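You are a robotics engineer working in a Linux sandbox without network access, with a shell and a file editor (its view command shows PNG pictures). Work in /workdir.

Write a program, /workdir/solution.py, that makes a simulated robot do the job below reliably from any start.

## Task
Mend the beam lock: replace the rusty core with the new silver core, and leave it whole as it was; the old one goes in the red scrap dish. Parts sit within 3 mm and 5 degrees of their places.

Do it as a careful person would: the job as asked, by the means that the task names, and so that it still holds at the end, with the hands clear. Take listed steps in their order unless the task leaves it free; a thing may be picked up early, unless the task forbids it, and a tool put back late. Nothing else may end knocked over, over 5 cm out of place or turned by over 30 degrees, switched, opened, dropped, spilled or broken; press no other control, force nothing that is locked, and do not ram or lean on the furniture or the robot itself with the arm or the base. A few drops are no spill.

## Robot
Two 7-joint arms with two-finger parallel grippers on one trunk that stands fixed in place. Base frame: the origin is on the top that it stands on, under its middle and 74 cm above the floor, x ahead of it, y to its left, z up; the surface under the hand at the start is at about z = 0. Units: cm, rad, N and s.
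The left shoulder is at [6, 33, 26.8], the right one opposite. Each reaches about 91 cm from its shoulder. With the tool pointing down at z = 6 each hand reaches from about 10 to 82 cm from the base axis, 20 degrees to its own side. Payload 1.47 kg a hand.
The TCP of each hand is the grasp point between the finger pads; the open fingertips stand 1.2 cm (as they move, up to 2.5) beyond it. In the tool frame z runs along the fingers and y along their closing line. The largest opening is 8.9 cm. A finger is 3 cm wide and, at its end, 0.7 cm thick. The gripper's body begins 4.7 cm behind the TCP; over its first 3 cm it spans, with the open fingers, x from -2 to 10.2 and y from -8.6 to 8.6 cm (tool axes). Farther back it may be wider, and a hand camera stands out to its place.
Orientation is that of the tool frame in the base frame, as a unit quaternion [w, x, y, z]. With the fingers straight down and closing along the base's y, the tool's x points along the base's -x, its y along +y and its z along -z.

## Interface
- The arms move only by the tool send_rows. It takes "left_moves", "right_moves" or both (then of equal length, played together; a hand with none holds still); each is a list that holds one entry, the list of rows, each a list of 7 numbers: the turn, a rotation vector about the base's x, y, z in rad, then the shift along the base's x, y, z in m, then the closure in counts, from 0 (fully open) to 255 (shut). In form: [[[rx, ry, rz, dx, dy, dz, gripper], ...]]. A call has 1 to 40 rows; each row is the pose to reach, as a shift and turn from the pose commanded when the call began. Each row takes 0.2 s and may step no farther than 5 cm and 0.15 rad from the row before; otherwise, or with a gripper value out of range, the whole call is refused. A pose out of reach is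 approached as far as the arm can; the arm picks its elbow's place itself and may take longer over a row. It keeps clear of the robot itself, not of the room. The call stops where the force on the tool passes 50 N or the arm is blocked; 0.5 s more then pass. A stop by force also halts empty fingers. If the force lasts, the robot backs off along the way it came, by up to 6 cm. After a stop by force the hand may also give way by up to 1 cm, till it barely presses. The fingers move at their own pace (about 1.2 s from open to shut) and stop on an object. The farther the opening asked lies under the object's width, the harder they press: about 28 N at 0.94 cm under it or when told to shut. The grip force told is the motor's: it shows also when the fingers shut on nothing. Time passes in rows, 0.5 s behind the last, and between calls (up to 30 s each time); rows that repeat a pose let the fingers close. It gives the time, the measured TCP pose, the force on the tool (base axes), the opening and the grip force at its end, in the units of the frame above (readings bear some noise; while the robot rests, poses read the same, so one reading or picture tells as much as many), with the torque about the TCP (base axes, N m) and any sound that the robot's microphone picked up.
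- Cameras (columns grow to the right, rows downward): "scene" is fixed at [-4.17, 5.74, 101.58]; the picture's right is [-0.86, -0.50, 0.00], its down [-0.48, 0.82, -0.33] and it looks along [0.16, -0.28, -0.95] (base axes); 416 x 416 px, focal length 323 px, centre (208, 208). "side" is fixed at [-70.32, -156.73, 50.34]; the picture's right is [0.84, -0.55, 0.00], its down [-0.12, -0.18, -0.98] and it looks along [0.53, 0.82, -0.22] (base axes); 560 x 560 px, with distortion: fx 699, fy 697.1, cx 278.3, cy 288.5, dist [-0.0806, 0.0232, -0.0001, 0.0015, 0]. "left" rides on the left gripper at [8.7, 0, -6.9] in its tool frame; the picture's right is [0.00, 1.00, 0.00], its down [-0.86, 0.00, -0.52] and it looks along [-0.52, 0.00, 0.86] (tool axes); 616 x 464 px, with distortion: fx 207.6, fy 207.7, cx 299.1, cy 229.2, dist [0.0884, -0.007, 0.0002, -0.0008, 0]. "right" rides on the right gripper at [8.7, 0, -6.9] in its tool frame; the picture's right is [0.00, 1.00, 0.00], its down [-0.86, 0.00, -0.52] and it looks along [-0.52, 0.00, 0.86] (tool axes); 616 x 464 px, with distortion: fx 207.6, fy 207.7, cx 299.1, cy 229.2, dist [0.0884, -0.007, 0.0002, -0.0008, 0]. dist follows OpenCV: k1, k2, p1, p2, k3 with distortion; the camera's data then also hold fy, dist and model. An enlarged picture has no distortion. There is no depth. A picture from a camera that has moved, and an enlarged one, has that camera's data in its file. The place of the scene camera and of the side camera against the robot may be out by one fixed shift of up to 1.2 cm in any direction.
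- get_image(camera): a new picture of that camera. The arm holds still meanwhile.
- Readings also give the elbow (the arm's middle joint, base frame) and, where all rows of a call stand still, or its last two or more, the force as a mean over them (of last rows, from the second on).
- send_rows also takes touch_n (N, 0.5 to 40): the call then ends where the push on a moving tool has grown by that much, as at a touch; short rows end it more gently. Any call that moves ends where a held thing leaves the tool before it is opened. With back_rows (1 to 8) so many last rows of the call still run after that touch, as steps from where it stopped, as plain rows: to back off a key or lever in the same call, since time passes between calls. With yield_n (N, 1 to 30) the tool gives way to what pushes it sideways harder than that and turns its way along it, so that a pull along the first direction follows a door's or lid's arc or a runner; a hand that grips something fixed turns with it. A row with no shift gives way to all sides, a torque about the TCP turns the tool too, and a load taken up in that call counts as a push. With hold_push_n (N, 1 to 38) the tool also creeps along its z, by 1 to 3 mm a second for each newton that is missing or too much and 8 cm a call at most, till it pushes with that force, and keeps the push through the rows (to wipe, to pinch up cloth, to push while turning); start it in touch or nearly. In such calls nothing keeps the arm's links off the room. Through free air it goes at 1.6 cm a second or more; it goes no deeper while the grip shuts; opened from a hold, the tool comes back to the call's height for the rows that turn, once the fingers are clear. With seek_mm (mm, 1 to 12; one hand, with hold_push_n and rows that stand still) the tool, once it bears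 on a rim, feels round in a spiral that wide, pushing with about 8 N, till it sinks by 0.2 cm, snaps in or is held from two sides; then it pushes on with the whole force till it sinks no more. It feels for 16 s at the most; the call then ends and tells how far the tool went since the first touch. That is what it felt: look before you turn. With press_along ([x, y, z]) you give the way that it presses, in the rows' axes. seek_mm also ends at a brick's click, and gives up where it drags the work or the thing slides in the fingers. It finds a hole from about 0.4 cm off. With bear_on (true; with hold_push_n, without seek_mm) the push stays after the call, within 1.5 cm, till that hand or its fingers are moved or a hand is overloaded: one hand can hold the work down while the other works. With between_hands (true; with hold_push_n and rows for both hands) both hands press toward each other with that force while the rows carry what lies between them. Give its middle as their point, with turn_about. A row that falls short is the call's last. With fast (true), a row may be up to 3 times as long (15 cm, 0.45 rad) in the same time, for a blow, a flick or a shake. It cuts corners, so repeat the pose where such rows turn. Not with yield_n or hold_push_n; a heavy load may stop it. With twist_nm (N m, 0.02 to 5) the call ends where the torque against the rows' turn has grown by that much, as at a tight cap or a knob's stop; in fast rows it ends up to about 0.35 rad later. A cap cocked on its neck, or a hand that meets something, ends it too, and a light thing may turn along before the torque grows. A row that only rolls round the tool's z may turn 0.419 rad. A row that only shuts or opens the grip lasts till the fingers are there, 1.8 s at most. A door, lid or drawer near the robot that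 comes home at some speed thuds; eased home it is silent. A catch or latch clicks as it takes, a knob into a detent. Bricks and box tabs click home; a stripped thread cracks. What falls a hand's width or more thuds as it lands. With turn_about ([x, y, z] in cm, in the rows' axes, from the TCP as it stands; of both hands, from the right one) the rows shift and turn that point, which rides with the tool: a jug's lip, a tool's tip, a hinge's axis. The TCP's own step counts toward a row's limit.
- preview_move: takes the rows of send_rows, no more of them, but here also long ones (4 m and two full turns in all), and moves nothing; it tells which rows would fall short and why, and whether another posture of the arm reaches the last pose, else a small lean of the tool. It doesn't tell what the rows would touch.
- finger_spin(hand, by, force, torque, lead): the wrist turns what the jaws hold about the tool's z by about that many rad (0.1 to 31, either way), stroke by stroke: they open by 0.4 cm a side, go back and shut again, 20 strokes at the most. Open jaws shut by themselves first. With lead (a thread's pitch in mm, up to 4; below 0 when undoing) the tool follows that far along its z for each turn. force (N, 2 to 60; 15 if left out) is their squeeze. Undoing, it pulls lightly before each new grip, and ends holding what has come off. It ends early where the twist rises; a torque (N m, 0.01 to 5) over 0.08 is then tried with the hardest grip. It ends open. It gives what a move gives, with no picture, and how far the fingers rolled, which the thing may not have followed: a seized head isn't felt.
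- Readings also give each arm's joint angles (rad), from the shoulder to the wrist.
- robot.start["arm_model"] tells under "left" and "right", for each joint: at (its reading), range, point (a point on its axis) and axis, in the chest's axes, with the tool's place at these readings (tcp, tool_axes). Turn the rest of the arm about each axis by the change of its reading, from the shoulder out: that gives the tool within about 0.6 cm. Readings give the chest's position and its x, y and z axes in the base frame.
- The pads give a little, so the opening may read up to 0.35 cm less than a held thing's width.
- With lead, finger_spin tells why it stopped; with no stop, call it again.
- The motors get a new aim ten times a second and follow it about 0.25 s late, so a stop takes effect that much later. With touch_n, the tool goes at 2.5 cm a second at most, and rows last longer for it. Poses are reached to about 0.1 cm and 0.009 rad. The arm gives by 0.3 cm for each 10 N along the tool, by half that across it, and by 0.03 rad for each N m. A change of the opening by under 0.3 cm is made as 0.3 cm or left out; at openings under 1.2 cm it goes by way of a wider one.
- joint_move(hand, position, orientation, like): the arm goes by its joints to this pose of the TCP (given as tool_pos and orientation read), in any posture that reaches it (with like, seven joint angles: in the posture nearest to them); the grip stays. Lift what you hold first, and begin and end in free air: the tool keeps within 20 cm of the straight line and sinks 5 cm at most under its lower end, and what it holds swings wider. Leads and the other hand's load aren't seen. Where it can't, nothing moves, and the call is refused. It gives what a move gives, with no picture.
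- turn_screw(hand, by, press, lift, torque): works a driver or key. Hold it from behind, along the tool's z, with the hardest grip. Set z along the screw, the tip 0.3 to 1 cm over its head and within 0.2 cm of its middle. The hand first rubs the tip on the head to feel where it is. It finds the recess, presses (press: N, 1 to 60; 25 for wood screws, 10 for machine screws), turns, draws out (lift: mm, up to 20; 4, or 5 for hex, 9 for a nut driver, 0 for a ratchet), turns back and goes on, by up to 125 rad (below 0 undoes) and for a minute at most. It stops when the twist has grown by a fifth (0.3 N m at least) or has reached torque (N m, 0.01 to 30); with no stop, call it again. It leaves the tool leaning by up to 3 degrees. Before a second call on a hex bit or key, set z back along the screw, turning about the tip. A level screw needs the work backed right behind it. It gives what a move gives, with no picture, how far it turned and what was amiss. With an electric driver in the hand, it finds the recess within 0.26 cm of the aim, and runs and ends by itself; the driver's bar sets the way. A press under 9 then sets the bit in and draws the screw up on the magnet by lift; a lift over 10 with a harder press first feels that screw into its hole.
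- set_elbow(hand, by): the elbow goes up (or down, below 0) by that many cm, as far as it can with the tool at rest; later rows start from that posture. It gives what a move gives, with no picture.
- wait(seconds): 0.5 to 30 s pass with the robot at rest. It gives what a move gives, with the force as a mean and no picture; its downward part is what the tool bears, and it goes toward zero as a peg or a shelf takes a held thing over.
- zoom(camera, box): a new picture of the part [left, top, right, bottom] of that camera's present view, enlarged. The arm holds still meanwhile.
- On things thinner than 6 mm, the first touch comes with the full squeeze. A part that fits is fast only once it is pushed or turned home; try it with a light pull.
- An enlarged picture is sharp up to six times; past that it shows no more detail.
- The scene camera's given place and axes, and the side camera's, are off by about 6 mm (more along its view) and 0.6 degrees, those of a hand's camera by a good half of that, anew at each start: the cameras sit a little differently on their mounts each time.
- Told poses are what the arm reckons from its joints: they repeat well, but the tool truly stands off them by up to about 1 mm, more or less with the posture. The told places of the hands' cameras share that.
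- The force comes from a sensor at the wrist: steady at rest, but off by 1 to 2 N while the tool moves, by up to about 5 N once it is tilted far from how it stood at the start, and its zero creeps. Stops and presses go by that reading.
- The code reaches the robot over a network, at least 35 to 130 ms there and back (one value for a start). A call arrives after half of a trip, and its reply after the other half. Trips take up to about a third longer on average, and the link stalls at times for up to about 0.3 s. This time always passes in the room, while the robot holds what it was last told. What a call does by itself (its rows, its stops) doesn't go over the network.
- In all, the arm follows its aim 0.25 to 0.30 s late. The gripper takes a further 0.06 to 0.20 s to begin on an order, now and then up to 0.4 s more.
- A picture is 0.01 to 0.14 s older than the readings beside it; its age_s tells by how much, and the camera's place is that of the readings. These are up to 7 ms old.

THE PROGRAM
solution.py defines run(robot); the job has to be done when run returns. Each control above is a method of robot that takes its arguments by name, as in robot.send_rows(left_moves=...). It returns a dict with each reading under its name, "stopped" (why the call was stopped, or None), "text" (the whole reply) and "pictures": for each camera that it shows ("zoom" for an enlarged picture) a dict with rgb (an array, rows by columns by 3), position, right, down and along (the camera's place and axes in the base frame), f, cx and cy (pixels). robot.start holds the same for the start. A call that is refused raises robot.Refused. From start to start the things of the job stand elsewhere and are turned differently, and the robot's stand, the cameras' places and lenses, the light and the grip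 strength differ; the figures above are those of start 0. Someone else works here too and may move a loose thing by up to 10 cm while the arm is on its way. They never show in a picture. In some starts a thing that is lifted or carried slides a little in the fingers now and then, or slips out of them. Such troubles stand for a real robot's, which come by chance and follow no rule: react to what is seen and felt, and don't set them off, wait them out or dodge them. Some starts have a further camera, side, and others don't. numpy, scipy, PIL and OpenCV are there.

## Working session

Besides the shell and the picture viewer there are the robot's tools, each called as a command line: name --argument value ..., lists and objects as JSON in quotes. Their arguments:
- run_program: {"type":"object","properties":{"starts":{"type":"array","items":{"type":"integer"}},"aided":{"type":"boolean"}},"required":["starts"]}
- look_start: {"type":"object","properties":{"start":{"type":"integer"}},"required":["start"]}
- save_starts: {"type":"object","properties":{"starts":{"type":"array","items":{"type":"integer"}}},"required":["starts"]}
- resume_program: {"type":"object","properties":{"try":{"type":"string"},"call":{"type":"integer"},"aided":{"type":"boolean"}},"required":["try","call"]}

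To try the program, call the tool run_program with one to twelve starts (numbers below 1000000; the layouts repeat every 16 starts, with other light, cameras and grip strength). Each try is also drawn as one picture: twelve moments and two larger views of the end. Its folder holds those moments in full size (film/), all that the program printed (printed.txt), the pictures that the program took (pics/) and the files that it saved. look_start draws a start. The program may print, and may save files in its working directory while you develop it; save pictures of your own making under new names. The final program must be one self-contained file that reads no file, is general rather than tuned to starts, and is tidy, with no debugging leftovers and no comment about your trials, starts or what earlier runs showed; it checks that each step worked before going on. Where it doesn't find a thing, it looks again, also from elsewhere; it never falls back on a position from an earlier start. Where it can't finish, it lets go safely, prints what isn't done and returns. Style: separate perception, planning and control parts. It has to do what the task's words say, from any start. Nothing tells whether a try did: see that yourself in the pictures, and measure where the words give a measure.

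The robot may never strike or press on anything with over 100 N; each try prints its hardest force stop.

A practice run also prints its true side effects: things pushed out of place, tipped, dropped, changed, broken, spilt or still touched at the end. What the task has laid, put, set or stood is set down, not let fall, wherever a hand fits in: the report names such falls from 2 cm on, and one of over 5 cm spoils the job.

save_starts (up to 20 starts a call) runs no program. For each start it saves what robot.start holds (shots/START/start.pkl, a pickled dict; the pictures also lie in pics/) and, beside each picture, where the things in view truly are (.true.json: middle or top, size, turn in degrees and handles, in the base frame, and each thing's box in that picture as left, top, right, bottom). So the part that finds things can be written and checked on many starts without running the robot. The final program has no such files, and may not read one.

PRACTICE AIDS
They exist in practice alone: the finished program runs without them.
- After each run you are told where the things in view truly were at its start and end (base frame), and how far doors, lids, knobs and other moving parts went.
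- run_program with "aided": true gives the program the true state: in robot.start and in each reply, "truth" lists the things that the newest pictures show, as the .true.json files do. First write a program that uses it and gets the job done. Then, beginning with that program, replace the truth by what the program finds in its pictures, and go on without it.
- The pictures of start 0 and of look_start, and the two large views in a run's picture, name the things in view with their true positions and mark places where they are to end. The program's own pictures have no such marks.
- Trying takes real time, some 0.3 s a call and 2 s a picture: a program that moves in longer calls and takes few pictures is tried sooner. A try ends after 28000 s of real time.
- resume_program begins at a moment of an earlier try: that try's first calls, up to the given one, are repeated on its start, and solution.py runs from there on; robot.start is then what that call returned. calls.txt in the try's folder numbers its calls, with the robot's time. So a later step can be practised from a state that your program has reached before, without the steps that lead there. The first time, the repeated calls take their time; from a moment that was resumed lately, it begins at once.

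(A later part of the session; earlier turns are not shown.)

```bash
cd /workdir; sed -n 1,330p src/c_plan.py
```

```text
# =============================================================================
# Planning
# =============================================================================

# The arm stretched upward, from its shoulder: a point on each joint's axis, and the TCP.
JOINT_POINTS = np.array([[0, 0, 0], [0, 0, 0], [0, 0, 0], [5.25, 0, 29.3],
                         [-2.5, 0, 63.55], [-2.5, 0, 63.55], [-10.1, 0, 73.25]])
STRETCHED_TOOL = Pose([-10.1, 0, 88.23], np.diag([-1.0, -1.0, 1.0]))

# Balls that cover the stretched right arm (the left is its mirror image): link, x, y, z, radius.
ARM_BALLS = np.array(
    [[0, 0, 0, z, 5.2] for z in (-24, -20, -16, -12)]
    + [[1, 0, -0.5, -8, 5.2], [1, 0, -1, -4, 5.2], [1, 0, -1.5, 0, 5.4], [1, 0, 3, 0, 5.2]]
    + [[2, 0, 8, 0, 5.4], [2, 0, 8.3, 5, 5.2], [2, 0, 8.3, 10, 5.4], [2, 0, 3, 10, 5.2], [2, 0, -0.5, 10, 5.2],
       [2, 0, 0, 15, 5]]
    + [[3, 0, 0, 20, 5], [3, 2.5, 1.5, 25, 5], [3, 5.25, 3, 29.3, 5], [3, 5.25, -2, 29.3, 5]]
    + [[4, 5.25, -6.5, 29.3, 5], [4, 1.5, -7, 34, 4.6], [4, -2.5, -6.5, 38.5, 4.8], [4, -2.5, -0.5, 38.5, 4.8],
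       [4, -2.5, 0, 43, 4.6]]
    + [[5, -2.5, 0, 48, 4.5], [5, -2.5, -3.5, 53, 3.6], [5, -2.5, -6, 58, 3.4], [5, -2.5, -5.5, 63.55, 4]]
    + [[6, -2.5, 1.5, 63.55, 4.4], [6, -6.3, 0.5, 64, 4.4], [6, -10.1, 0, 64.5, 4.4], [6, -10.1, 0, 68.5, 4.2]])

# Balls that cover the gripper's body and its camera, in the tool frame: x, y, z, radius.
HAND_BALLS = np.array([[0, 0, -15.5, 4.2], [0, 0, -12, 4.2], [0, -1.5, -9, 3.6], [0, 1.5, -9, 3.6],
                       [5, 0, -10, 2.6], [8.5, -1.6, -7.7, 2.3], [8.5, 1.6, -7.7, 2.3]])


def finger_balls(opening):
    """Balls that cover the two fingers and their links, in the tool frame."""
    half, tip = opening / 2, fingertip(opening)
    one = [[0, 3.2 + 0.35 * half, -6, 2.0], [0, 1.9 + 0.85 * half, tip - 5.2, 1.9], [0, half + 0.6, tip - 3, 1.5]]
    one += [[x, half + 0.35, tip - 0.6, 0.6] for x in (-1, 0, 1)]
    return np.vstack([one, np.multiply(one, [1, -1, 1, 1])])


class Hold(enum.Enum):
    """How a part sits in a hand."""
    HEAD = "ready to be fitted"
    END = "so that the other hand can take it by its head"
    BODY = "only good for moving it"


@dataclass
class Plan:
    """A way to take a lying part, or to shove it."""
    rank: float = -np.inf       # about 0 for a plain grip
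    poses: list = ()            # of the tool, from above the part on
    opening: float = 0
    hold: Hold = None           # None for a shove
    side: str = None


SPARE_OPENING = 1.0
HOVER = 6.0


def crowding(room):
    """How much a small gap around the gripper, or an overlap, lowers the rank of a pose."""
    return min(room - 0.2, 0) + 5 * min(room, 0)


def approach(tool, height=HOVER):
    return [tool.shifted(height * UP), tool]


def plumb(tool, over):
    """The pose of the tool nearest to a given one that points straight down, over a point."""
    return Pose([over[0], over[1], tool.pos[2]], spin(UP, (tool @ Pose(rot=DOWN)).yaw) @ DOWN)


def arch(begin, end, turn, bow, rise):
    """Poses in short steps from one to another: up, across with a turn and a bow away from the robot, and down."""
    top = max(begin.pos[2], end.pos[2]) + rise
    first, last = (np.r_[pose.pos[:2], top] for pose in (begin, end))

    def shares(length, angle=0.0):
        return np.linspace(0, 1, 1 + int(np.ceil(max(length / 2.5, angle / 0.13))))[1:]

    return ([begin] + [begin.shifted(share * (first - begin.pos)) for share in shares(top - begin.pos[2])]
            + [Pose(first + share * (last - first) + bow * np.sin(np.pi * share) * X, spin(turn, share) @ begin.rot)
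               for share in shares(np.linalg.norm(last - first) + 2 * bow, np.linalg.norm(turn))]
            + [end.shifted((1 - share) * (last - end.pos)) for share in shares(top - end.pos[2])])


class Kinematics:
    """Forward and inverse kinematics of one arm."""

    def __init__(self, start, side):
        model = start["arm_model"][side]
        self.shoulder = np.add(start["chest position"], model["point"][0])
        self.sense = np.sign(model["axis"][0][2])
        self.axes = [Y if k % 2 else UP * self.sense for k in range(7)]
        self.low, self.high = np.array(model["range"]).T

    def frames(self, joints):
        """How each link has moved from the stretched arm, for many postures: turns and shifts."""
        joints = np.atleast_2d(joints)
        turns, shifts = [np.tile(np.eye(3), (len(joints), 1, 1))], [np.tile(self.shoulder, (len(joints), 1))]
        for axis, point, angle in zip(self.axes, JOINT_POINTS, joints.T):
            turn = turns[-1] @ spin(axis, angle)
            shifts.append(shifts[-1] + turns[-1] @ point - turn @ point)
            turns.append(turn)
        return np.stack(turns, 1), np.stack(shifts, 1)

    def tool(self, joints):
        turns, shifts = self.frames(joints)
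        return Pose(shifts[0, 7], turns[0, 7]) @ STRETCHED_TOOL

    def tcp(self, joints):
        turns, shifts = self.frames(joints)
        return turns[:, 7] @ STRETCHED_TOOL.pos + shifts[:, 7]

    def draw_in(self, joints, low, high):
        """A posture near a given one, well within the joints' ranges, that has the TCP in a box."""
        for _ in range(5):
            joints = np.clip(joints, self.low + 0.15, self.high - 0.15)
            place, *moved = self.tcp(np.vstack([joints, joints + 1e-4 * np.eye(7)]))
            off = np.clip(place, low, high) - place
            if np.abs(off).max() < 0.5:
                break
            joints = joints + np.linalg.pinv((moved - place).T[off != 0] / 1e-4) @ off[off != 0]
        return np.clip(joints, self.low + 0.15, self.high - 0.15)

    def balls(self, joints, opening, load=None):
        """Centres (posture, ball, xyz), radii and links of the balls that cover the arm."""
        hand = np.vstack([HAND_BALLS, finger_balls(opening), np.reshape([] if load is None else load, (-1, 4))])
        links = np.r_[ARM_BALLS[:, 0], np.full(len(hand), 7)].astype(int)
        points = np.vstack([ARM_BALLS[:, 1:4] * [1, self.sense, 1], STRETCHED_TOOL(hand[:, :3])])
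        turns, shifts = self.frames(joints)
        centres = np.einsum("nbij,bj->nbi", turns[:, links], points) + shifts[:, links]
        return centres, np.r_[ARM_BALLS[:, 4], hand[:, 3]], links

    def postures(self, pose, step=0.05):
        """All postures within the joints' ranges that reach a pose, sampled over the last joint."""
        q7 = np.arange(self.low[6], self.high[6], step)
        link6 = pose.rot @ STRETCHED_TOOL.rot.T @ spin(self.axes[6], -q7)
        reach = pose.pos + link6 @ (JOINT_POINTS[5] - STRETCHED_TOOL.pos) - self.shoulder
        upper, fore = JOINT_POINTS[3], JOINT_POINTS[5] - JOINT_POINTS[3]
        cosine = ((reach ** 2).sum(1) - upper @ upper - fore @ fore) / (2 * np.linalg.norm(upper) * np.linalg.norm(fore))
        keep = np.abs(cosine) < 1
        if not keep.any():
            return np.zeros((0, 7))
        q7, link6, along = q7[keep], link6[keep], unit(reach[keep])
        q4 = np.arccos(cosine[keep]) + np.arctan2(upper[0], upper[2]) - np.arctan2(fore[0], fore[2])
        bend = spin(Y, q4)
        own_along = unit(upper + bend @ fore)
        own_across = np.cross(Y, own_along)
        # The elbow swings about the line to the wrist until the forearm is square to joint 6.
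        axis6 = link6[:, :, 1]
        lean = (axis6 * along).sum(1)
        first = axis6 - lean[:, None] * along
        size = np.linalg.norm(first, axis=1) + 1e-9
        first /= size[:, None]
        cosine = -lean * (bend[:, :, 2] * own_along).sum(1) / (size * (bend[:, :, 2] * own_across).sum(1))
        sine = np.sqrt(np.maximum(1 - cosine ** 2, 0))
        found = []
        for swing, flip in itertools.product((1, -1), (1, -1)):
            across = cosine[:, None] * first + swing * sine[:, None] * np.cross(along, first)
            link3 = (np.stack([along, across, np.cross(along, across)], 2)
                     @ np.stack([own_along, own_across, np.cross(own_along, own_across)], 1))
            wrist = np.swapaxes(link3 @ bend, 1, 2) @ link6
            joints = np.c_[self.sense * np.arctan2(flip * link3[:, 1, 2], flip * link3[:, 0, 2]),
                           flip * np.arccos(np.clip(link3[:, 2, 2], -1, 1)),
                           self.sense * np.arctan2(flip * link3[:, 2, 1], -flip * link3[:, 2, 0]), q4,
                           self.sense * np.arctan2(-wrist[:, 0, 1], wrist[:, 1, 1]),
                           np.arctan2(-wrist[:, 2, 0], wrist[:, 2, 2]), q7]
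            found.append(joints[(np.abs(cosine) <= 1) & (self.slack(joints) > 0)])
        return np.vstack(found)

    def slack(self, joints):
        """The least distance of any joint from an end of its range."""
        return np.minimum(joints - self.low, self.high - joints).min(-1)

    def follow(self, joints, pose):
        """Where many postures end when they go to a pose with the least joint motion.

        Also gives how freely each can move there (the Jacobian's least singular value)."""
        joints = np.array(joints, float)
        for _ in range(40):
            turns, shifts = self.frames(joints)
            tcp = turns[:, 7] @ STRETCHED_TOOL.pos + shifts[:, 7]
            left = np.c_[pose.pos - tcp, 25 * rotvec(pose.rot @ np.swapaxes(turns[:, 7] @ STRETCHED_TOOL.rot, 1, 2))]
            axes = np.einsum("nkij,kj->nki", turns[:, :7], np.array(self.axes))
            points = np.einsum("nkij,kj->nki", turns[:, :7], JOINT_POINTS) + shifts[:, :7]
            rates = np.concatenate([np.cross(axes, tcp[:, None] - points), 25 * axes], 2)
            square = np.swapaxes(rates, 1, 2) @ rates
            size = np.linalg.norm(left, axis=1)
            if np.percentile(size, 90) < 0.01:
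                break
            left *= np.minimum(1, 2.5 / (size + 1e-9))[:, None]
            joints += (rates @ np.linalg.solve(square + 0.3 * np.eye(6), left[..., None]))[..., 0]
        freedom = np.sqrt(np.maximum(np.linalg.eigvalsh(square)[:, 0], 0))
        return joints, np.where(size < 0.1, freedom, 0)


class Room:
    """The space that the arms may use, and the boxes in it that they keep clear of."""

    def __init__(self, scene):
        self.scene = scene
        self.low, self.high = np.array([-35.0, -70.0, 0.0]), np.array([68.0, 49.0, 88.0])
        self.fixed = [box([-2, 0, 6], [9.5, 3.5, 6]),       # the camera mast and its foot
                      box([0, 0, 45], [2.2, 2.2, 45], Pose([0, 0, 10], spin(Y, -0.245)))]

    def widen(self, points, by):
        """Takes the space to either side of some points as free of walls."""
        sideways = np.reshape(points, (-1, 3))[:, 1]
        self.low[1], self.high[1] = min(self.low[1], sideways.min() - by), max(self.high[1], sideways.max() + by)

    def to_things(self, points, parts=True, but=None):
        """How far each point is from the nearest box."""
        boxes = self.fixed + [(thing.pose @ frame, half) for thing in self.scene.standing(but)
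                              if parts or not isinstance(thing, Part) for frame, half in thing.boxes]
        if self.scene.leaflet.pose is None:
            boxes.append(box([50, 0, 14], [20, 100, 14]))    # what hasn't been seen yet
        least = np.inf
        for frame, half in boxes:
            out = np.abs(frame.local(points)) - half
            least = np.minimum(least, np.linalg.norm(np.maximum(out, 0), axis=-1) + np.minimum(out.max(-1), 0))
        return least

    def to_bounds(self, points):
        """How far each point is from the bounds, along each axis."""
        return np.minimum(points - self.low, self.high - points)

    def distance(self, points, parts):
        """How far each point is from the bounds and from the nearest box."""
        return np.minimum(self.to_bounds(points).min(-1), self.to_things(points, parts))


class Planner:
    """Chooses postures, and joint paths between them."""

    # Raised and pointing ahead, with the shoulder's bulge turned away from the work.
    REST = np.array([2.4, 0.35, -2.4, 1.75, 0.0, 1.55, 0.0])
    TRUNK_MARGIN = 1.5      # the robot keeps its hands this far from its columns and shoulders
    MEETINGS = np.array([[28, 0, 15], [28, 0, 22], [30, 0, 30], [36, 0, 36]])

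    def __init__(self, start, room):
        self.arms = {side: Kinematics(start, side) for side in SIDES}
        self.room = room
        self.random = np.random.default_rng(0)
        self.dead_ends = []     # (side, pose) that an arm has failed to get to
        self.misses = []        # poses at which the fingers have failed to get hold of a part

    def clearance(self, side, joints, opening, other=None, load=None):
        """The least gap of each posture to the room, to the arm itself and to the other arm.

        Without a load (balls in the tool frame) the fingers are at work and may touch things."""
        arm = self.arms[side]
        centres, radii, links = arm.balls(joints, opening, load)
        other_joints, other_opening = other or (self.REST, 0.0)
        theirs, their_radii, their_links = self.arms[other_side(side)].balls(other_joints, other_opening)
        their_radii = their_radii + self.TRUNK_MARGIN * (their_links <= 2)

        def least_gap(one, one_radii, two, two_radii):
            square = (one ** 2).sum(-1)[:, :, None] + (two ** 2).sum(-1)[:, None] - 2 * one @ np.swapaxes(two, 1, 2)
            return (np.sqrt(np.maximum(square, 0)) - one_radii[:, None] - two_radii).min((1, 2))

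        travelling = load is not None
        body = (links > 1) & ((radii > 1.6) | travelling)
        gaps = [(self.room.distance(centres[:, body], travelling) - radii[body]).min(1) * (1 if travelling else 2),
                least_gap(centres[:, body], radii[body], theirs, their_radii)]
        for near, far, margin in ((links <= 2, links >= 5, self.TRUNK_MARGIN), (links == 0, links == 4, 0),
                                  ((links == 3) | (links == 4), links == 7, 0), (links == 5, links == 7, -2)):
            gaps.append(least_gap(centres[:, near], radii[near], centres[:, far], radii[far]) - margin)
        return np.min(gaps, 0)

    def rate(self, side, joints, poses, opening, other):
        """Takes postures through some poses. Gives where they end, and their merits: -1 for those of no use."""
        arm, joints, merit = self.arms[side], np.array(joints), np.ones(len(joints))
        for pose in poses:
            alive = merit > -0.2
            if alive.any():
                there, freedom = arm.follow(joints[alive], pose)
                joints[alive] = there
                merit[alive] = np.min([merit[alive], self.clearance(side, there, opening, other) / 5, (freedom - 1.5) / 7,
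                                       arm.slack(there) / 0.35, (1.7 - np.abs(there[:, 1])) / 0.7], 0)
        for pose in (pose for one, pose in self.dead_ends if one == side and poses):
            distance, angle = poses[0].gap(pose)
            if distance < 9 and poses[0].rot[:, 2] @ pose.rot[:, 2] > 0.97:
                merit = np.minimum(merit, 0.5) - (0.35 if angle < 0.3 else 0.2)
        return joints, np.where(merit > -0.2, merit, -1)

    def worth(self, side, joints, poses, later, opening, other):
        """How well postures serve for some poses and, less weighty, for going on to later ones."""
        joints, now = self.rate(side, joints, poses, opening, other)
        then = self.rate(side, joints, later, opening, other)[1]
        return np.where(now > -1, np.minimum(now, 0.5) + 0.1 * now + 0.6 * np.clip(then, -0.2, 0.4), -1)

    def starts(self, side, poses, opening, other=None):
        """Postures at the first pose from which the arm can go through all poses, and their merits."""
        joints, merit = self.rate(side, self.arms[side].postures(poses[-1], 0.1), poses[::-1], opening, other)
        return joints[merit > -1], merit[merit > -1]

    def choices(self, side, poses, later, opening, near, other):
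        """Such postures with their worth; first those that are good, natural and near to a given one."""
        joints = self.starts(side, poses, opening, other)[0]
        worth = self.worth(side, joints, poses, later, opening, other)
        order = np.argsort(np.abs(joints) @ [0, 0.1, 0, 0, 0.1, 0, 0] + 0.04 * np.linalg.norm(joints - near, axis=1) - worth)
        return joints[order], worth[order]

    def merit(self, side, poses, opening):
        """How well an arm reaches some poses: 1 with ease, under 0 not at all."""
        return self.starts(side, poses, opening)[1].max(initial=-1)

    def ease(self, hand, poses):
        """How well an arm reaches some poses, above all without a change of its posture: 1 at the best."""
        direct = self.rate(hand.side, hand.joints[None], poses, hand.opening, None)[1][0]
        merit = direct if direct > 0.5 else self.merit(hand.side, poses, hand.opening)
        return min(merit, 0.5) + np.clip(direct, -0.2, 0.5)

    def glides(self, side, joints, begin, end, opening, other, load):
        """Clear ways for the tool from one pose to another, the low and short ones first, with their last postures."""
        arm, turn = self.arms[side], rotvec(end.rot @ begin.rot.T)
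        angle = np.linalg.norm(turn)
        turns = [turn, turn * (1 - 2 * np.pi / angle)] if angle > 1 else [turn]
        for turn, bow, rise in itertools.product(turns, (0, 5, 10), (0, 3, 7, 12)):
            way, postures = arch(begin, end, turn, bow, rise), [np.array([joints])]
            for pose in way:
                there, freedom = arm.follow(postures[-1], pose)
                if freedom[0] < 2 or arm.slack(there)[0] < 0.05:
                    break
                postures.append(there)
            else:
                gaps = self.clearance(side, np.vstack(postures[1:]), opening, other, load)
                places = np.array([pose.pos for pose in way])
                # An end may be tighter than the way has to be; the margin grows with the distance from it.
                margin = np.min([gaps[k] - 0.3 + 0.15 * np.linalg.norm(places - places[k], axis=1) for k in (0, -1)], 0)
```

```bash
cd /workdir; sed -n 331,600p src/c_plan.py
```

```text
                if np.all(gaps > np.minimum(margin, 2.0)):
                    yield way, postures[-1]

    def path(self, side, begin, end, opening, other, load, leash):
        """Postures from begin to end with clear straight stretches between them.

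        The tool keeps to the box between its two ends, widened by the leash."""
        arm, ends = self.arms[side], np.array([begin, end])
        at_ends = self.clearance(side, ends, opening, other, load)
        low, high = arm.tcp(ends).min(0) - leash * np.array([0.5, 1.5, 1]), arm.tcp(ends).max(0) + leash * np.array([1, 1.5, 1])

        def clear(a, b):
            joints = np.linspace(a, b, 2 + int(np.abs(b - a).max() / 0.04))
            places = arm.tcp(joints)
            margin = np.min([np.minimum(gap - 0.4 + 6 * np.linalg.norm(joints - posture, axis=1), 3.0)
                             for gap, posture in zip(at_ends, ends)], 0)
            return (np.all((low < places) & (places < high))
                    and np.all(self.clearance(side, joints, opening, other, load) > margin))

        def grow(tree, toward):
            branch = min(tree, key=lambda way: np.linalg.norm(way[-1] - toward))
            aim = branch[-1] + (toward - branch[-1]) * min(1, 0.8 / np.linalg.norm(toward - branch[-1]))
            aim = arm.draw_in(aim, low + 2, high - 2)
            if np.linalg.norm(aim - branch[-1]) > 0.05 and clear(branch[-1], aim):
                tree.append(branch + [aim])
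                return aim

        if clear(begin, end):
            return [begin, end]
        trees = [[[begin]], [[end]]]
        for attempt in range(700):
            grown, waiting = trees[attempt % 2], trees[1 - attempt % 2]
            spread = 0.3 + attempt / 300
            aim = grow(grown, begin + self.random.random() * (end - begin) + self.random.normal(0, spread, 7))
            for _ in range(0 if aim is None else 4):
                partner = min(waiting, key=lambda way: np.linalg.norm(way[-1] - aim))
                if clear(aim, partner[-1]):
                    way = grown[-1] + partner[::-1]
                    return self.shorten(way[::-1] if attempt % 2 else way, clear)
                if grow(waiting, aim) is None:
                    break
        return None

    def shorten(self, way, clear):
        for _ in range(60):
            if len(way) < 3:
                break
            i, j = np.sort(self.random.choice(len(way) - 1, 2, replace=False))
            a, b = (way[k] + self.random.random() * (way[k + 1] - way[k]) for k in (i, j))
            if clear(a, b):
                way = way[:i + 1] + [a, b] + way[j + 1:]
        short, k = [way[0]], 0
        while k < len(way) - 1:
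            k = next(j for j in range(len(way) - 1, k, -1) if j == k + 1 or clear(way[k], way[j]))
            short.append(way[k])
        return short

    # ---- grips and places

    def elbow_room(self, part, tool, opening):
        """The least gap between the things around a part and a gripper at it."""
        edges = gripper_shape(round(min(opening, FULL_OPENING), 1)).points
        balls = np.vstack([np.c_[edges, np.zeros(len(edges))], HAND_BALLS + [0, 0, 0, 0.5]])
        centres = tool(balls[:, :3]) + 0.15 * UP
        return (np.minimum(self.room.to_things(centres, but=part), centres[:, 2] + 0.2) - balls[:, 3]).min()

    def openness(self, points, but=None):
        """How far each point is from the things and from the walls."""
        return np.minimum(self.room.to_things(points, but=but), self.room.to_bounds(points)[:, :2].min(1))

    def cramp(self, points):
        """How far each point lies within the zone around an arm's column where the hands are hindered."""
        return np.max([15 - np.linalg.norm((points - arm.shoulder)[..., :2], axis=-1) for arm in self.arms.values()], 0).clip(0)

    def blindness(self, tool, point):
        """How much of the place around a point the lock and the leaflet hide from the camera of a tool at a pose."""
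        scene = self.room.scene
        hulls = BEAM_SHAPE.at(scene.lock.pose).hulls + LEAFLET_SHAPE.at(scene.leaflet.pose).hulls
        return hidden(circle(1.5, max(point[2], 0.4), *point[:2]), tool(Eyes.MOUNT.pos), hulls).mean()

    def missed(self, tool):
        """How often the fingers have failed at about this pose."""
        return sum(old.gap(tool)[0] < 1 and abs(old.rot[:, 1] @ tool.rot[:, 1]) > 0.9 for old in self.misses)

    def best_in_reach(self, plans, part):
        """The best of some plans with the arm that serves it best. A hard reach lowers the rank, as does a poor sight."""
        plans, best = [replace(plan, rank=plan.rank - 0.5 * self.blindness(plan.poses[0], part.middle)) for plan in plans], Plan()
        for plan, side in itertools.product(sorted(plans, key=lambda plan: -plan.rank), SIDES):
            if plan.rank < best.rank:
                break
            merit = self.merit(side, plan.poses, plan.opening)
            rank = plan.rank + 4 * min(merit - 0.25, 0) + 0.05 * (merit - 1)
            if merit > -0.15 and rank > best.rank:
                best = replace(plan, rank=rank, side=side)
        return best

    @staticmethod
    def tool_at(part, grip):
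        """The tool's pose for a grip. A part that leans a little in its hole is taken from straight above."""
        tool = part.pose @ grip
        return plumb(tool, part.pose(0.8 * part.length * UP)) if part.base else tool

    def reaches(self, part, target):
        """Whether a hand can take a part by its head to a pose."""
        return any(self.merit(side, approach(target @ grip), part.width + 1.5) > 0
                   for side, grip in itertools.product(SIDES, part.grips))

    def top_grip(self, part, targets):
        """The hand and the grip that reach an upright part and go on to one of its targets best, and the poses there."""
        options, opening = [], part.width + 1.5
        for side, grip in itertools.product(SIDES, part.grips):
            poses = approach(self.tool_at(part, grip))
            if part.base is None and self.elbow_room(part, poses[-1], part.width + SPARE_OPENING) < 0:
                continue
            joints = self.starts(side, poses, opening)[0]
            for later in [approach(target @ grip) for target in targets] + [[]]:
                there = self.merit(side, later, opening) if later else -0.5
                if len(joints) and there > -1:
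                    worth = self.worth(side, joints, poses, later, opening, None).max()
                    options.append((worth + min(there, 0.4), side, grip, later))
        return max(options, key=lambda entry: entry[0])[1:] if options else None

    @staticmethod
    def loose_grips(part):
        """Ways to take a part that lies about: the tool's pose, the width, the kind of hold and the risk of a miss.

        Fingers that close askew turn the part until it lies along them."""
        points, axis = part.pose((part.outline or part.shape).points), part.pose.rot[:, 2 if part.stem else 1]
        on_end = part.round and abs(axis[2]) > 0.95
        for turn in np.arange(0, 3.1, np.pi / (8 if on_end else 16)):
            frame = Pose.level(*part.pose.pos[:2], 0, np.arctan2(axis[1], axis[0]) + turn)
            lengths, _, heights = frame.local(points).T
            middle, askew = frame.local(part.middle)[0], bool(turn and not on_end)
            if askew:
                ways = [(middle + off, 0, 2.0, Hold.BODY) for off in np.arange(-8, 9) * 0.25]
            else:
                ways = [(along, lean, 2.0, Hold.BODY) for along in np.arange(lengths.min() - 0.2, lengths.max() + 0.7, 0.5)
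                        for lean in (0, -0.45, 0.45, -0.8, 0.8)]
            if on_end and part.upside_down:
                ways += [(0, 0, part.stem - 0.2, Hold.END)]
            elif not turn and part.stem and abs(axis[2]) < 0.3:
                ways += [(part.stem - back, 0, 2.0, Hold.END) for back in (1.5, 1.8, 2.1)]
            elif not turn and not part.stem and part.upside_down:
                ways += [(along, 0, 2.0, Hold.END) for along in (-3.6, 3.6)]
            for (along, lean, depth, hold), half_turn, higher in itertools.product(ways, (0, np.pi), (0, 0.3)):
                near = heights[np.abs(lengths - along) < 1.6]
                height = max(heights.min() + 0.1, near.min() - 0.2, near.max() - depth) + higher
                tips = (frame @ Pose([along, 0, height], spin(UP, half_turn) @ DOWN).turned(Y, lean)
                        @ Pose([1.3 * np.sign(lean), 0, 0]))
                x, y, z = tips.local(points).T
                covered, beside = y[(np.abs(x) < 1.0) & (z < -0.2)], y[(np.abs(x) < 1.8) & (z < 0.1)]
                risk = 0.9 * abs(lean) + 0.2 * higher + (0.3 + 0.3 * abs(along - middle)) * askew + 0.04 * abs(along - middle)
                if hold is Hold.END and not higher:
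                    width = part.stem_width(tips.rot[:, 1])
                    yield tips @ Pose([0, 0, -fingertip(width)]), width, hold, risk
                elif hold is Hold.BODY and len(covered) and np.ptp(beside) < FULL_OPENING - 0.4:
                    width = np.ptp(beside)      # a square grip has to have the widest part between its pads
                    if askew or np.ptp(covered) > width - 0.12:
                        yield tips @ Pose([0, beside.min() + width / 2, -fingertip(width)]), width, hold, risk

    def loose_grip(self, part, to_hand_over):
        """The best way to take a lying part; if it can be, one that lets the other hand take it over."""
        best = {}
        for tool, width, hold, risk in self.loose_grips(part):
            opening = width + SPARE_OPENING
            room = self.elbow_room(part, tool, opening)
            if room > -0.5 and width > part.thinnest + 1:       # the fingers need room all the way in
                room = min(room, *(self.elbow_room(part, tool, share * width) for share in (0.1, 0.6)))
            rank = (crowding(room) - risk - 0.7 * self.missed(tool) - 0.02 * width
                    - 0.1 * (tool.rot[:, 0] @ part.pose.rot[:, 2] > 0.5)
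                    + (hold is Hold.END and room > 0.05) * (1 if to_hand_over else 0.4))
            kind = (hold, *tool.rot.round(2).flat)
            if room > -0.5 and rank > best.get(kind, Plan()).rank:
                best[kind] = Plan(rank, approach(tool), opening, hold)
        return self.best_in_reach(best.values(), part)

    def shove(self, part):
        """The best way for shut fingers to push a part to where it has more room."""
        points, middle = part.pose((part.outline or part.shape).points[::5]), part.middle
        lowest, options = points[:, 2].min(), []
        ring = np.vstack([circle(radius, lowest + 0.5, *middle[:2]) for radius in (2, 3.5)])
        for heading, length in itertools.product(np.arange(24) * np.pi / 12, (2.5, 5)):
            frame = Pose.level(*middle[:2], lowest, heading)
            shift = length * frame.rot[:, 0]
            gain = np.subtract(*(np.clip(self.openness(ring + by, part), -0.4, 0.4).mean() - 0.1 * self.cramp(middle + by)
                                 for by in (shift, 0)))
            in_the_way = self.room.to_things(points + np.outer(np.arange(1, 6) / 5, shift)[:, None], parts=False).min()
            if gain < 0.02 or in_the_way < -0.35 or self.room.scene.ground((middle + shift)[None], part)[0] < lowest - 1.3:
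                continue
            for sideways, ahead in ((0, 0), (-0.3, 0), (0.3, 0), (0, 0.35)):
                back, some = (frame.local(points) @ [1, 0, -ahead]).min() - 0.3, []
                for quarters, aside, height in itertools.product(range(4), (0, -0.6, 0.6), (0.1, 0.5 * (middle[2] - lowest))):
                    half = (0.8, 1.5) if quarters % 2 else (1.7, 0.6)       # of the fingertips, along the way and across it
                    tips = [back - half[0], aside, height + ahead * half[0] + abs(sideways) * half[1]]
                    tool = (frame @ Pose(tips, spin(X, sideways) @ spin(Y, ahead) @ spin(UP, quarters * np.pi / 2) @ DOWN)
                            @ Pose([0, 0, -fingertip(0)]))
                    room = min(self.elbow_room(part, tool.shifted(share * shift), 0) for share in (0, 0.5, 1))
                    rank = (crowding(room) + gain + min(in_the_way, 0) + 0.1 * (quarters % 2) - 0.3 * abs(aside)
                            - abs(sideways) - ahead - 0.7 * self.missed(tool) - 0.7)
                    some.append(Plan(rank, approach(tool) + [tool.shifted(shift + 0.3 * frame.rot[:, 0])]))
                options += sorted(some, key=lambda plan: -plan.rank)[:2]
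        return self.best_in_reach(options, part)

    def bare_spot(self, hand, radius):
        """A pose of the tool, at the slant for setting its part down, over a spot with room for a radius around it."""
        spots = grid(60, 2) + [0, self.room.scene.lock.pose.pos[1], 0]
        spots = spots[(spots[:, 0] > 12) & (spots[:, 0] < 48)]
        lack = np.maximum(radius + 2 - self.openness(spots + 0.5 * UP), self.cramp(spots))
        cost = np.linalg.norm((spots - hand.pose.pos)[:, :2], axis=1) + 15 * lack
        options, tried = [], []
        for k in np.argsort(cost):
            if len(tried) < 12 and all(np.linalg.norm(spots[k] - old) > 5 for old in tried):
                tried.append(spots[k])
                for yaw in np.array([0, 1, -1, 2, -2, 3, -3, 4]) * np.pi / 4:
                    tool = Pose(spots[k] + 2.7 * UP, spin(UP, yaw) @ hand.slant)
                    options.append((self.ease(hand, approach(tool)) - 0.005 * cost[k] - 0.02 * abs(yaw), tool))
                    if options[-1][0] > 0.9 - 0.005 * cost[k]:
                        return tool
        return max(options, key=lambda entry: entry[0])[1]

    def lookout(self, point, height, hands):
        """A hand and a pose of its tool from which its camera looks down on a point."""
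        options = []
        for away in (0, 6, 12):
            place = np.r_[point[:2] + away * unit(np.subtract([27, 0], point[:2]) + 1e-6), height]
            for hand, yaw in itertools.product(hands, np.arange(4) * np.pi / 2):
                tool = Pose(place, spin(UP, yaw) @ DOWN)
                options.append((self.ease(hand, [tool]) - self.blindness(tool, point) - 0.03 * away - 0.01 * yaw
                                - 0.002 * np.linalg.norm(place - hand.pose.pos), hand, tool))
            if max(entry[0] for entry in options) > 0.75:
                break
        return max(options, key=lambda entry: entry[0])[1:]

    def second_look(self, hand, point):
        """A pose of the tool, turned from its present one, from which its camera sees a point from another side."""
        return max((hand.aim.turned(UP, turn) for turn in (-1.5, 1.5, -0.9, 0.9)),
                   key=lambda tool: self.ease(hand, [tool]) - self.blindness(tool, point) + 0.4 * tool.gap(hand.aim)[1])

    def offer(self, giver):
        """The tool's pose for holding a part out to the other hand, with both tools leaning about alike."""
        part, options = giver.part, []
        theirs = -part.local.rot[:, 2]
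        apart = unit(UP - theirs)
        up = 0.3 * X * (theirs[2] < -0.8) - (UP + theirs)
        up, aside = unit(up - apart * (up @ apart)), apart * (1 if giver.side == "right" else -1)
        for k, (place, lean) in enumerate(itertools.product(self.MEETINGS, (0, -0.5, 0.5))):
            rot = spin(Y, lean) @ np.array([np.cross(aside, up), aside, up])
            tool = Pose(place - rot @ part.local.pos, rot)
            grip = self.head_grip(part, tool)
            options.append((self.ease(giver, [tool]) + 2 * min(self.merit(
                giver.other.side, [grip @ Pose([0, 0, -5]), grip], part.width + 1.3), 0.5) - 0.02 * k, tool))
            if options[-1][0] > 1.7:
                break
        return max(options, key=lambda entry: entry[0])[1]

    @staticmethod
    def head_grip(part, giver, near=None):
        """How to take the head of a part that a tool at a pose holds out: with the camera away from that tool."""
        tools = [giver @ part.local @ grip for grip in part.grips]
        if part.round:
            away = tools[0].rot.T @ giver.rot[:, 2]
            return tools[0].turned(UP, np.arctan2(away[1], away[0]))
        if near:
            return min(tools, key=lambda tool: tool.gap(near)[1])
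        return max(tools, key=lambda tool: tool.rot[:, 0] @ (X + UP + 3 * giver.rot[:, 2]))
```

```bash
cd /workdir; cat src/d_control.py
```

```text
# =============================================================================
# Control
# =============================================================================

class Lost(Failure):
    """The held part has left the fingers."""


class Struck(Failure):
    """A travelling arm has met something."""


class NoWay(Failure):
    """An arm can't get to a pose."""


class Rig:
    """The robot: passes calls on and keeps both hands' readings fresh."""

    def __init__(self, robot, planner):
        self.robot, self.planner = robot, planner
        self.hands = {side: Hand(self, side) for side in SIDES}
        self.sounds = ""

    @property
    def snapped(self):
        return "snap" in self.sounds

    def call(self, control, **arguments):
        reply = getattr(self.robot, control)(**arguments)
        for hand in self.hands.values():
            hand.read(reply)
        self.sounds += str(reply.get("heard") or "")
        return reply


class Hand:
    """One arm with its gripper."""

    # Over longer steps, a joint move may end in another posture than the one asked for.
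    JOINT_STEPS = np.array([0.4, 0.4, 0.4, 0.4, 0.45, 0.4, 1.0])
    LEASHES = (8, 12, 18, 100)      # a held part is kept low and near, as far as that can be done

    def __init__(self, rig, side):
        self.rig, self.side = rig, side
        self.arm = rig.planner.arms[side]
        self.read(rig.robot.start)
        self.aim = self.pose        # the pose last commanded
        self.closure = 255 * (1 - min(self.opening / FULL_OPENING, 1))
        self.part, self.hold = None, None       # what it holds, and how
        self.width, self.slant = None, DOWN     # the opening on that, and the tool's axes for setting it down
        self.stopped = None

    @property
    def other(self):
        return self.rig.hands[other_side(self.side)]

    def read(self, reply):
        if self.side + "_tool_pos" in reply:
            w, x, y, z = reply[self.side + "_orientation"]
            self.pose = Pose(reply[self.side + "_tool_pos"], Rotation.from_quat([x, y, z, w]).as_matrix())
            self.force = np.array(reply[self.side + "_force"], float)
            self.opening = reply[self.side + "_grip_width"]
            self.joints = np.array(reply[self.side + "_joint angles"], float)

    def check_hold(self, reply):
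        if self.part and (self.opening < 0.1 or "left the tool" in str(reply["stopped"])):
            part, self.part = self.part, None
            if part.base is self:
                part.lose()
                part.fallen = True
                raise Lost(f"the {part.name} left the fingers")

    # ---- straight moves

    def rows(self, poses):
        return [[*map(float, np.r_[rotvec(pose.rot @ self.aim.rot.T), (pose.pos - self.aim.pos) / 100, self.closure])]
                for pose in poses]

    def play(self, poses, **options):
        """Goes through some poses, a row each. Tells whether it got to the last without a stop."""
        reply = self.rig.call("send_rows", **{self.side + "_moves": [self.rows(poses)]}, **options)
        arrived = not reply["stopped"] and not any("out of reach" in key for key in reply)
        self.aim, self.stopped = poses[-1] if arrived else self.pose, reply["stopped"]
        if not arrived and not options: log('   rows', reply["stopped"], [k for k in reply if 'reach' in k])
        self.check_hold(reply)
        return arrived

    def move(self, pose, step=1.5, rest=0, **options):
        """Goes straight to a pose, in steps of a length, and rests there for some rows."""
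        shift, turn = pose.pos - self.aim.pos, rotvec(pose.rot @ self.aim.rot.T)
        count = int(np.clip(np.ceil(max(np.linalg.norm(shift) / step, np.linalg.norm(turn) / 0.1)), 1, 37))
        return self.play([Pose(self.aim.pos + share * shift, spin(turn, share) @ self.aim.rot)
                          for share in np.arange(1, count) / count] + [pose] * (1 + rest), **options)

    def slide(self, by, step=1.0, **options):
        return self.move(self.aim.shifted(by), step, **options)

    def settle(self, pose, within=0.07):
        """In free air: goes to a pose and corrects until the readings agree."""
        self.move(pose, rest=1)
        for _ in range(3):
            distance, angle = self.pose.gap(pose)
            if distance < within and angle < 0.012:
                break
            if distance > 0.25 or angle > 0.02:
                self.aim = self.pose
                self.move(pose, rest=1)
            else:
                self.move(self.aim.shifted(0.6 * (pose.pos - self.pose.pos)), rest=1)
        if self.pose.gap(pose)[0] > 0.4 or self.pose.gap(pose)[1] > 0.04:
            raise Failure(f"the {self.side} hand can't reach its pose")

    # ---- the fingers

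    def set_opening(self, opening):
        closure = float(np.clip(255 * (1 - opening / FULL_OPENING), 0, 255))
        if closure != self.closure:
            self.closure = closure
            self.move(self.aim, rest=2)

    def grasp(self, part, hold, least, most):
        """Shuts on a part. Tells whether the fingers stopped at a width that it has."""
        self.set_opening(0)
        if not least < self.opening < most:
            log('   grasp', self.opening, least, most)
            return False
        local = self.aim.inverse() @ part.pose
        if hold is not Hold.BODY:       # the pads bring the part's axis into their middle plane
            axis = local.rot[:, 2]
            squared = Rotation.from_rotvec(np.cross(axis, unit(axis * [1, 0, 1]))).as_matrix()
            local = Pose(local.pos * [1, 0, 1], squared @ local.rot)
        self.slant = self.aim.rot
        if hold is Hold.HEAD:           # what can't stand is set down nearly lying
            self.slant = plumb(self.aim, self.aim.pos).turned(Y, 0 if part.stands else 1.0).rot
        part.put(local, self)
        part.fallen = False
        self.part, self.hold, self.width = part, hold, self.opening
        return True

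    def release(self, opening):
        if self.part and self.part.base is self:
            self.part.put(self.part.pose)
        self.part = None
        self.set_opening(opening)

    # ---- moves in contact

    def press(self, limit, zero, floor):
        """Pushes down in small steps, easing off side loads, until a force limit or a height.

        What has snapped in is pushed on to its stop, with less force."""
        load = self.force - zero
        for _ in range(45):
            snapped = self.rig.snapped
            if self.pose.pos[2] < floor:
                break
            self.slide([0.02 * load[0], 0.02 * load[1], -0.1])
            load = self.force - zero
            if load[2] > (min(limit, 11) if snapped else limit):
                break
        log('   press', load, self.pose.pos[2] - floor, self.rig.sounds)
        self.move(self.pose)

    def feel_down(self, floor):
        """Goes down gently until the tool bears on something. Tells whether it does above a height."""
        zero = self.force
        if self.slide((floor - self.aim.pos[2]) * UP, 0.1, touch_n=4):
            return False
        log('   touch', self.force - zero, self.pose.pos[2] - floor)
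        self.press(5, zero, floor)
        return True

    # ---- long moves

    @property
    def load(self):
        """Balls that cover the held part, in the tool frame."""
        return [[*self.part.local(ball[:3]), ball[3]] for ball in self.part.balls] if self.part else []

    def travel(self, poses, later=(), beside_other=False):
        """Goes to the first pose, in a posture from which the others are in reach, and later ones if it can be."""
        planner = self.rig.planner
        if not beside_other:
            self.other.rest()
        other = (self.other.joints, self.other.opening)
        postures, worths = planner.choices(self.side, poses, later, self.opening, self.joints, other)

        def serves(joints, best):
            worth = planner.worth(self.side, joints, poses, later, self.opening, other)[0]
            return worth > max(best - (0.45 if self.part else 0.2), min(best - 0.1, 0.3))

        def arrived(best):
            return serves(self.joints[None], best) and "every row is in reach" in self.preview(poses)

        if len(postures):
            ways = planner.glides(self.side, self.joints, self.aim, poses[0], self.opening, other, self.load)
            way = next((way for way, joints in itertools.islice(ways, 3) if serves(joints, worths[0])), None)
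            if way and self.glide(way) and arrived(worths[0]):
                return self.settle(poses[0], 0.2)
            if way: log('   glide no good', self.side, len(way))
        tried = []
        if len(postures) and worths[0] < 0.6 and "no clear posture" in self.preview(poses):
            log('   no posture', worths[0])
            postures = []
        for joints, worth in zip(postures, worths):
            if len(tried) < 5 and all(np.abs(joints - old).max() > 0.5 for old in tried):
                tried.append(joints)
                log('   by joints', self.side, self.part and self.part.name, self.joints, joints, worth)
                if self.go_by_joints(joints) and arrived(worth):
                    return self.settle(poses[0], 0.2)
        planner.dead_ends.append((self.side, poses[-1]))
        raise NoWay(f"the {self.side} arm finds no way to {np.round(poses[-1].pos)}")

    def glide(self, way):
        """Takes the tool along a way. Tells whether the arm could follow it."""
        for k in range(0, len(way), 20):
            if not self.play(way[k:k + 20]):
                if self.met_something:
                    nearest = min(range(1, len(way)), key=lambda j: way[j].gap(self.pose)[0])
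                    self.give_way(way[nearest].pos - way[nearest - 1].pos)
                return False
        return True

    @property
    def met_something(self):
        """Whether the last move was stopped by a thing, and not by the robot's care for itself."""
        return bool(self.stopped) and " near " not in self.stopped

    def give_way(self, motion):
        """Backs off from something that stopped the arm, and keeps clear of that place from now on."""
        ahead, place = unit(motion - 1e-3 * UP), self.pose.pos
        self.rig.planner.room.fixed.append(box(place + 3 * ahead, [1, 1, 1]))
        self.slide(-5 * ahead, touch_n=10)
        raise Struck(f"the {self.side} arm met something at {np.round(place)}")

    def preview(self, poses):
        return self.rig.call("preview_move", **{self.side + "_moves": [self.rows(poses)]})["text"]

    def rest(self):
        goal = np.r_[Planner.REST[:6], self.joints[6]]
        if np.abs(self.joints - goal).max() > 0.3 and not self.go_by_joints(goal):
            raise Failure(f"the {self.side} arm can't get out of the way")

    def go_by_joints(self, goal):
        """Takes the tool to where a posture has it; plans anew where the arm strays from the path."""
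        for _ in range(4):
            ways = (self.rig.planner.path(self.side, self.joints, goal, self.opening,
                                          (self.other.joints, self.other.opening), self.load, leash)
                    for leash in (self.LEASHES if self.part else self.LEASHES[-1:]))
            way = next(filter(None, ways), None)
            if way is None:
                return False
            steps = [joints for a, b in zip(way, way[1:])
                     for joints in np.linspace(a, b, 2 + int(np.abs((b - a) / self.JOINT_STEPS).max()))[1:]]
            before = self.joints
            if all(self.step_by_joints(joints) for joints in steps) or np.abs(self.joints - before).max() < 0.05:
                break
        distance, angle = self.pose.gap(self.arm.tool(goal))
        return distance < 1 and angle < 0.05

    def step_by_joints(self, joints):
        pose, before = self.arm.tool(joints), self.pose
        x, y, z, w = Rotation.from_matrix(pose.rot).as_quat().tolist()
        try:
            reply = self.rig.call("joint_move", hand=self.side, position=pose.pos.tolist(),
                                  orientation=[w, x, y, z], like=joints.tolist())
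        except self.rig.robot.Refused:
            log('   refused', self.joints, joints)
            return False
        self.aim, self.stopped = self.pose if reply["stopped"] else pose, reply["stopped"]
        if reply["stopped"] or np.abs(self.joints - joints).max() > 0.3: log('   jm', reply["stopped"], self.joints - joints)
        self.check_hold(reply)
        if self.met_something:
            self.give_way(pose.pos - before.pos)
        return not self.stopped and np.abs(self.joints - joints).max() < 0.5
```

```bash
cd /workdir; sed -n 1,270p src/e_job.py
```

```text
# =============================================================================
# The job
# =============================================================================

class Job:
    MOST_MISHAPS = 14
    SURVEY_HEIGHT = 37.0
    SURVEY_PLACES = [(25, -12), (25, 12), (25, -42), (25, 42), (30, -27), (30, 27), (30, 0)]

    # Where to try for a hole, along the tool's x and y; along x the camera is less sure of the part's place.
    POKES = 0.14 * np.array([[0, 0], [1, 0], [-1, 0], [0, 1], [0, -1], [2, 0], [-2, 0], [1, 1], [-1, -1],
                             [1, -1], [-1, 1], [3, 0], [-3, 0], [0, 2], [0, -2]])
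    LEANS = (0.09, -0.09, 0.18, -0.18)

    def __init__(self, robot):
        self.scene = Scene()
        self.room = Room(self.scene)
        self.planner = Planner(robot.start, self.room)
        self.eyes = Eyes(robot, self.scene)
        self.rig = Rig(robot, self.planner)
        self.hands = self.rig.hands
        self.mishaps = 0        # in the present step

    def steps(self):
        scene = self.scene
        return [("find the lock, the stand, the dish and the new core", self.survey),
                ("take the key out", lambda: self.park(scene.key)),
                ("take the ring pin out", lambda: self.park(scene.pin)),
                ("take the plate off", lambda: self.park(scene.plate)),
                ("put the rusty core in the scrap dish", self.scrap),
                ("fit the new core", lambda: self.fit(scene.new_core)),
                ("fit the plate", lambda: self.fit(scene.plate)),
                ("fit the ring pin", lambda: self.fit(scene.pin)),
                ("fit the key", lambda: self.fit(scene.key)),
                ("take the hands away", self.withdraw)]

    def do(self):
        """Does the steps in their order. Gives the names of those that aren't done, and why."""
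        steps = self.steps()
        for k, (name, step) in enumerate(steps):
            log(name)
            try:
                self.attempt(step)
            except (Failure, self.rig.robot.Refused) as trouble:
                self.give_up()
                return [name for name, _ in steps[k:]], trouble
        return [], None

    def give_up(self):
        """Sets down what the hands hold and takes them away, as far as that can be done."""
        for step in [functools.partial(self.let_go, hand) for hand in self.hands.values()] + [self.withdraw]:
            with contextlib.suppress(Failure, self.rig.robot.Refused):
                self.attempt(step)

    def attempt(self, step):
        """Does a step. After a mishap it begins anew, from where things then are."""
        self.planner.dead_ends.clear()
        self.planner.misses.clear()
        for self.mishaps in itertools.count():
            try:
                return step()
            except Failure as trouble:
                log('  TROUBLE', trouble)
                if self.mishaps == self.MOST_MISHAPS:
                    raise

    # ---- looking

    def survey(self):
        scene = self.scene
        for hand in self.hands.values():
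            self.room.widen(hand.arm.balls(hand.joints, hand.opening)[0], 5)
            if hand.pose.pos[2] < self.SURVEY_HEIGHT:
                hand.slide((self.SURVEY_HEIGHT - hand.pose.pos[2]) * UP, 3)
        fixtures = [scene.lock, scene.leaflet, scene.stand, scene.dish]
        for place in self.SURVEY_PLACES:
            x, y = place + self.planner.random.normal(0, 3, 2) * bool(self.mishaps)
            missing = [thing for thing in fixtures if thing.pose is None]
            hand = self.hands["left" if place[1] > 0 else "right"]
            if hand.side not in self.eyes.mounts or (missing and y + 15 < self.room.high[1]):
                hand.travel([Pose([x, y, self.SURVEY_HEIGHT], DOWN)])
                if hand.side not in self.eyes.mounts:
                    self.calibrate(hand)
                for thing in missing:
                    if self.eyes.discover(hand, thing, np.array([x, y, 0]), 28) and thing is scene.lock:
                        self.room.widen(thing.pose.pos, 60)
        for thing in fixtures:
            if thing.pose is None:
                raise Failure(f"the {thing.name} isn't seen")
        self.find(scene.new_core, scene.stand.pose.pos)

    def calibrate(self, hand):
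        """Shows a camera its own fingers, against another background if the first won't do."""
        level = hand.aim
        for lean in (0, 0.35):
            hand.move(level.turned(Y, lean))
            sights = []
            for opening in (7.5, 4.5, 1.5):
                hand.set_opening(opening)
                sights += self.eyes.finger_sights(hand)
            hand.set_opening(7.5)
            hand.move(level)
            if self.eyes.calibrate(hand.side, sights):
                return
        raise Failure(f"the {hand.side} camera doesn't make out its fingers")

    def look_down(self, point, height):
        """Takes a camera over a point; one on a hand that holds something is used as it is. Gives that hand."""
        for left in (2, 1, 0):
            hand, tool = self.planner.lookout(point, height, [hand for hand in self.hands.values() if hand.part]
                                              or self.hands.values())
            if not hand.part:
                hand.set_opening(7.5)
            with contextlib.suppress(NoWay if left else ()):
                hand.travel([tool])
                return hand

    def find(self, thing, near):
        """Looks for a thing around a point, then all over the table."""
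        middle = self.scene.lock.pose.pos[1]
        elsewhere = sorted((np.array([x, middle + aside, 0]) for x in (22, 42, 60) for aside in (0, -24, 24, -46, 46)),
                           key=lambda point: np.linalg.norm(point - near) + point[0] / 2)
        for k, point in enumerate([near, near] + elsewhere):
            aside = self.planner.random.normal(0, 4, 3) if k else 0     # so that no search repeats an earlier one
            if self.sight(self.look_down(point + aside, 35 if k else 26), thing, point, 17 if k else 12):
                return
        raise Failure(f"the {thing.name} isn't seen")

    def sight(self, hand, thing, point, radius):
        """Looks for a thing within a radius of a point, and from near at what may be it. Tells whether it is there."""
        if not isinstance(thing, Part):
            return self.eyes.discover(hand, thing, point * [1, 1, 0], radius)
        suspects = self.eyes.suspects(hand, thing, point * [1, 1, 0], radius)
        if suspects and suspects[0][1] > Eyes.CERTAIN and self.scene.lies_free(thing, suspects[0][0]):
            thing.put(suspects[0][0])
            return True
        for _ in range(2):
            if not suspects or suspects[0][1] < Eyes.LIKELY:
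                break
            spot = suspects[0][0](thing.spot)
            here = [pose for pose, _ in suspects if np.linalg.norm((pose(thing.spot) - spot)[:2]) < 3]
            if self.examine(thing, here[:3]):
                return True
            suspects = [entry for entry in suspects if entry[0] not in here]
        return False

    def examine(self, part, guesses):
        """Looks from two sides at a place where a part may lie. Tells whether it does."""
        middle = guesses[0]([0, 0, part.length / 2])
        hand = self.look_down(middle, max(middle[2] + 13, 17))
        views = [self.eyes.view(hand, middle, 1.5 * part.size, [part])]
        hand.travel([self.planner.second_look(hand, middle)])
        views.append(self.eyes.view(hand, middle, 1.5 * part.size, [part]))
        return self.eyes.resolve(hand, views, part, guesses)

    def recover(self, part):
        """Finds a part that has gone missing: in a socket near where it last was, or lying about."""
        if self.mishaps > 1:        # the lock may have been pushed
            self.check(self.look_down(self.scene.lock.pose.pos, 19), self.scene.lock)
        for socket in filter(None, (part.home, part.berth)):
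            seat = socket.base.pose @ socket.seats[0]
            if np.linalg.norm((seat.pos - part.trace)[:2]) < 3:
                hand = self.look_down(seat.pos, 19)
                self.eyes.locate(hand, socket.base)
                if (self.eyes.measure_seat(hand, part, socket, socket.seats[0], Eyes.SURE)
                        or self.examine(part, [seat.shifted(socket.depth / 2 * UP)])):
                    return
        self.find(part, part.trace)

    def check(self, hand, thing, at=None):
        """Measures a thing from near. If it isn't there, finds it and has the step begin anew."""
        if not self.eyes.locate(hand, thing, at):
            if isinstance(thing, Part):
                thing.lose()
            else:
                self.find(thing, thing.pose.pos)
            raise Failure(f"the {thing.name} is not where it was")

    # ---- the steps

    def park(self, part):
        """Takes a part off the lock and puts it in its hole in the stand, or on the table."""
        if part.pose is None:
            self.recover(part)
        if part.base is self.scene.stand or (part.base is None and part.pose.pos[2] < 2):
            return
        seats = [part.berth.base.pose @ seat for seat in part.berth.seats] if part.berth else []
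        seats = [seat for seat in seats if self.planner.reaches(part, seat)]
        hand = self.fetch(part, seats, False)
        if seats and hand.hold is Hold.HEAD:
            self.insert(hand, part.berth)
        else:
            self.lay_aside(hand)

    def scrap(self):
        part, dish = self.scene.old_core, self.scene.dish

        def in_dish():
            return np.all(np.abs(dish.pose.local(part.pose(part.spot))) < [6.3, 4.8, 3.5])

        if part.pose is None:
            self.recover(part)
        if part.base is None and in_dish() and not (part.fallen and self.mishaps < self.MOST_MISHAPS / 2):
            return
        places = [Pose([x, y, 0.4], spin(UP, yaw)) for x, y in ((0, 0), (-2, -1), (2, 1), (2, -1), (-2, 1))
                  for yaw in np.arange(4) * np.pi / 2]
        hand = self.fetch(part, [dish.pose @ place for place in places[:4]], False)
        tools = [Pose(place.pos + 5 * UP, place.rot @ hand.slant) for place in places]
        tool = tools[self.carry(hand, [dish.pose @ tool for tool in tools], 8)]
        self.check(hand, dish)
        self.set_down(hand, dish.pose @ tool, 0.4)
        self.check(self.look_down(dish.pose.pos, 19), dish)
        if not in_dish():
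            raise Failure(f"the {part.name} lies beside the dish")

    def fit(self, part):
        socket = part.home
        hand = self.fetch(part, [socket.base.pose @ seat for seat in socket.seats], True)
        self.insert(hand, socket)

    def withdraw(self):
        for hand in self.hands.values():
            hand.rest()

    def let_go(self, hand):
        if hand.part:
            self.lay_aside(hand)

    # ---- taking

    def fetch(self, part, targets, by_its_head):
        """Gets a part into a hand; where it can't be taken as it is needed, lays it elsewhere first. Gives that hand."""
        for _ in range(12):
            if part.pose is None:
                self.recover(part)
            elif part.base in self.hands.values():
                if part.base.hold is Hold.HEAD or not by_its_head:
                    return part.base
                if part.base.hold is Hold.END:
                    self.hand_over(part)
                else:
                    self.lay_aside(part.base)
            elif grip := part.upright and self.planner.top_grip(part, targets):
                self.take(part, *grip)
            elif part.base:
                raise Failure(f"no hand reaches the {part.name}")
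            else:
                self.pick_up(part, by_its_head)
        raise Failure(f"the {part.name} can't be taken as it is needed")

    def take(self, part, side, grip, later):
        """Takes an upright part by its head, and draws it out."""
        hand, base = self.hands[side], part.base
        hand.set_opening(part.width + (1.5 if base else SPARE_OPENING))
        hand.travel(approach(self.planner.tool_at(part, grip)), later)
        if base is self.scene.stand:
            self.check(hand, base, part.local(2 * UP))
            self.confirm(hand, part, part.berth)
        else:
            self.check(hand, base or part)
        self.close_on(hand, part, self.planner.tool_at(part, grip), Hold.HEAD)
        self.rig.sounds, zero = "", hand.force  # dev
        hand.move(hand.aim @ Pose([0, 0, -1.2]), 0.15)
        log('  pulled', part.name, hand.side, hand.force - zero, self.rig.sounds)
        hand.slide((HOVER - 1.2) * UP)
        if base is self.scene.stand:
            self.eyes.measure_hold(hand, sure_of_height=True)
```

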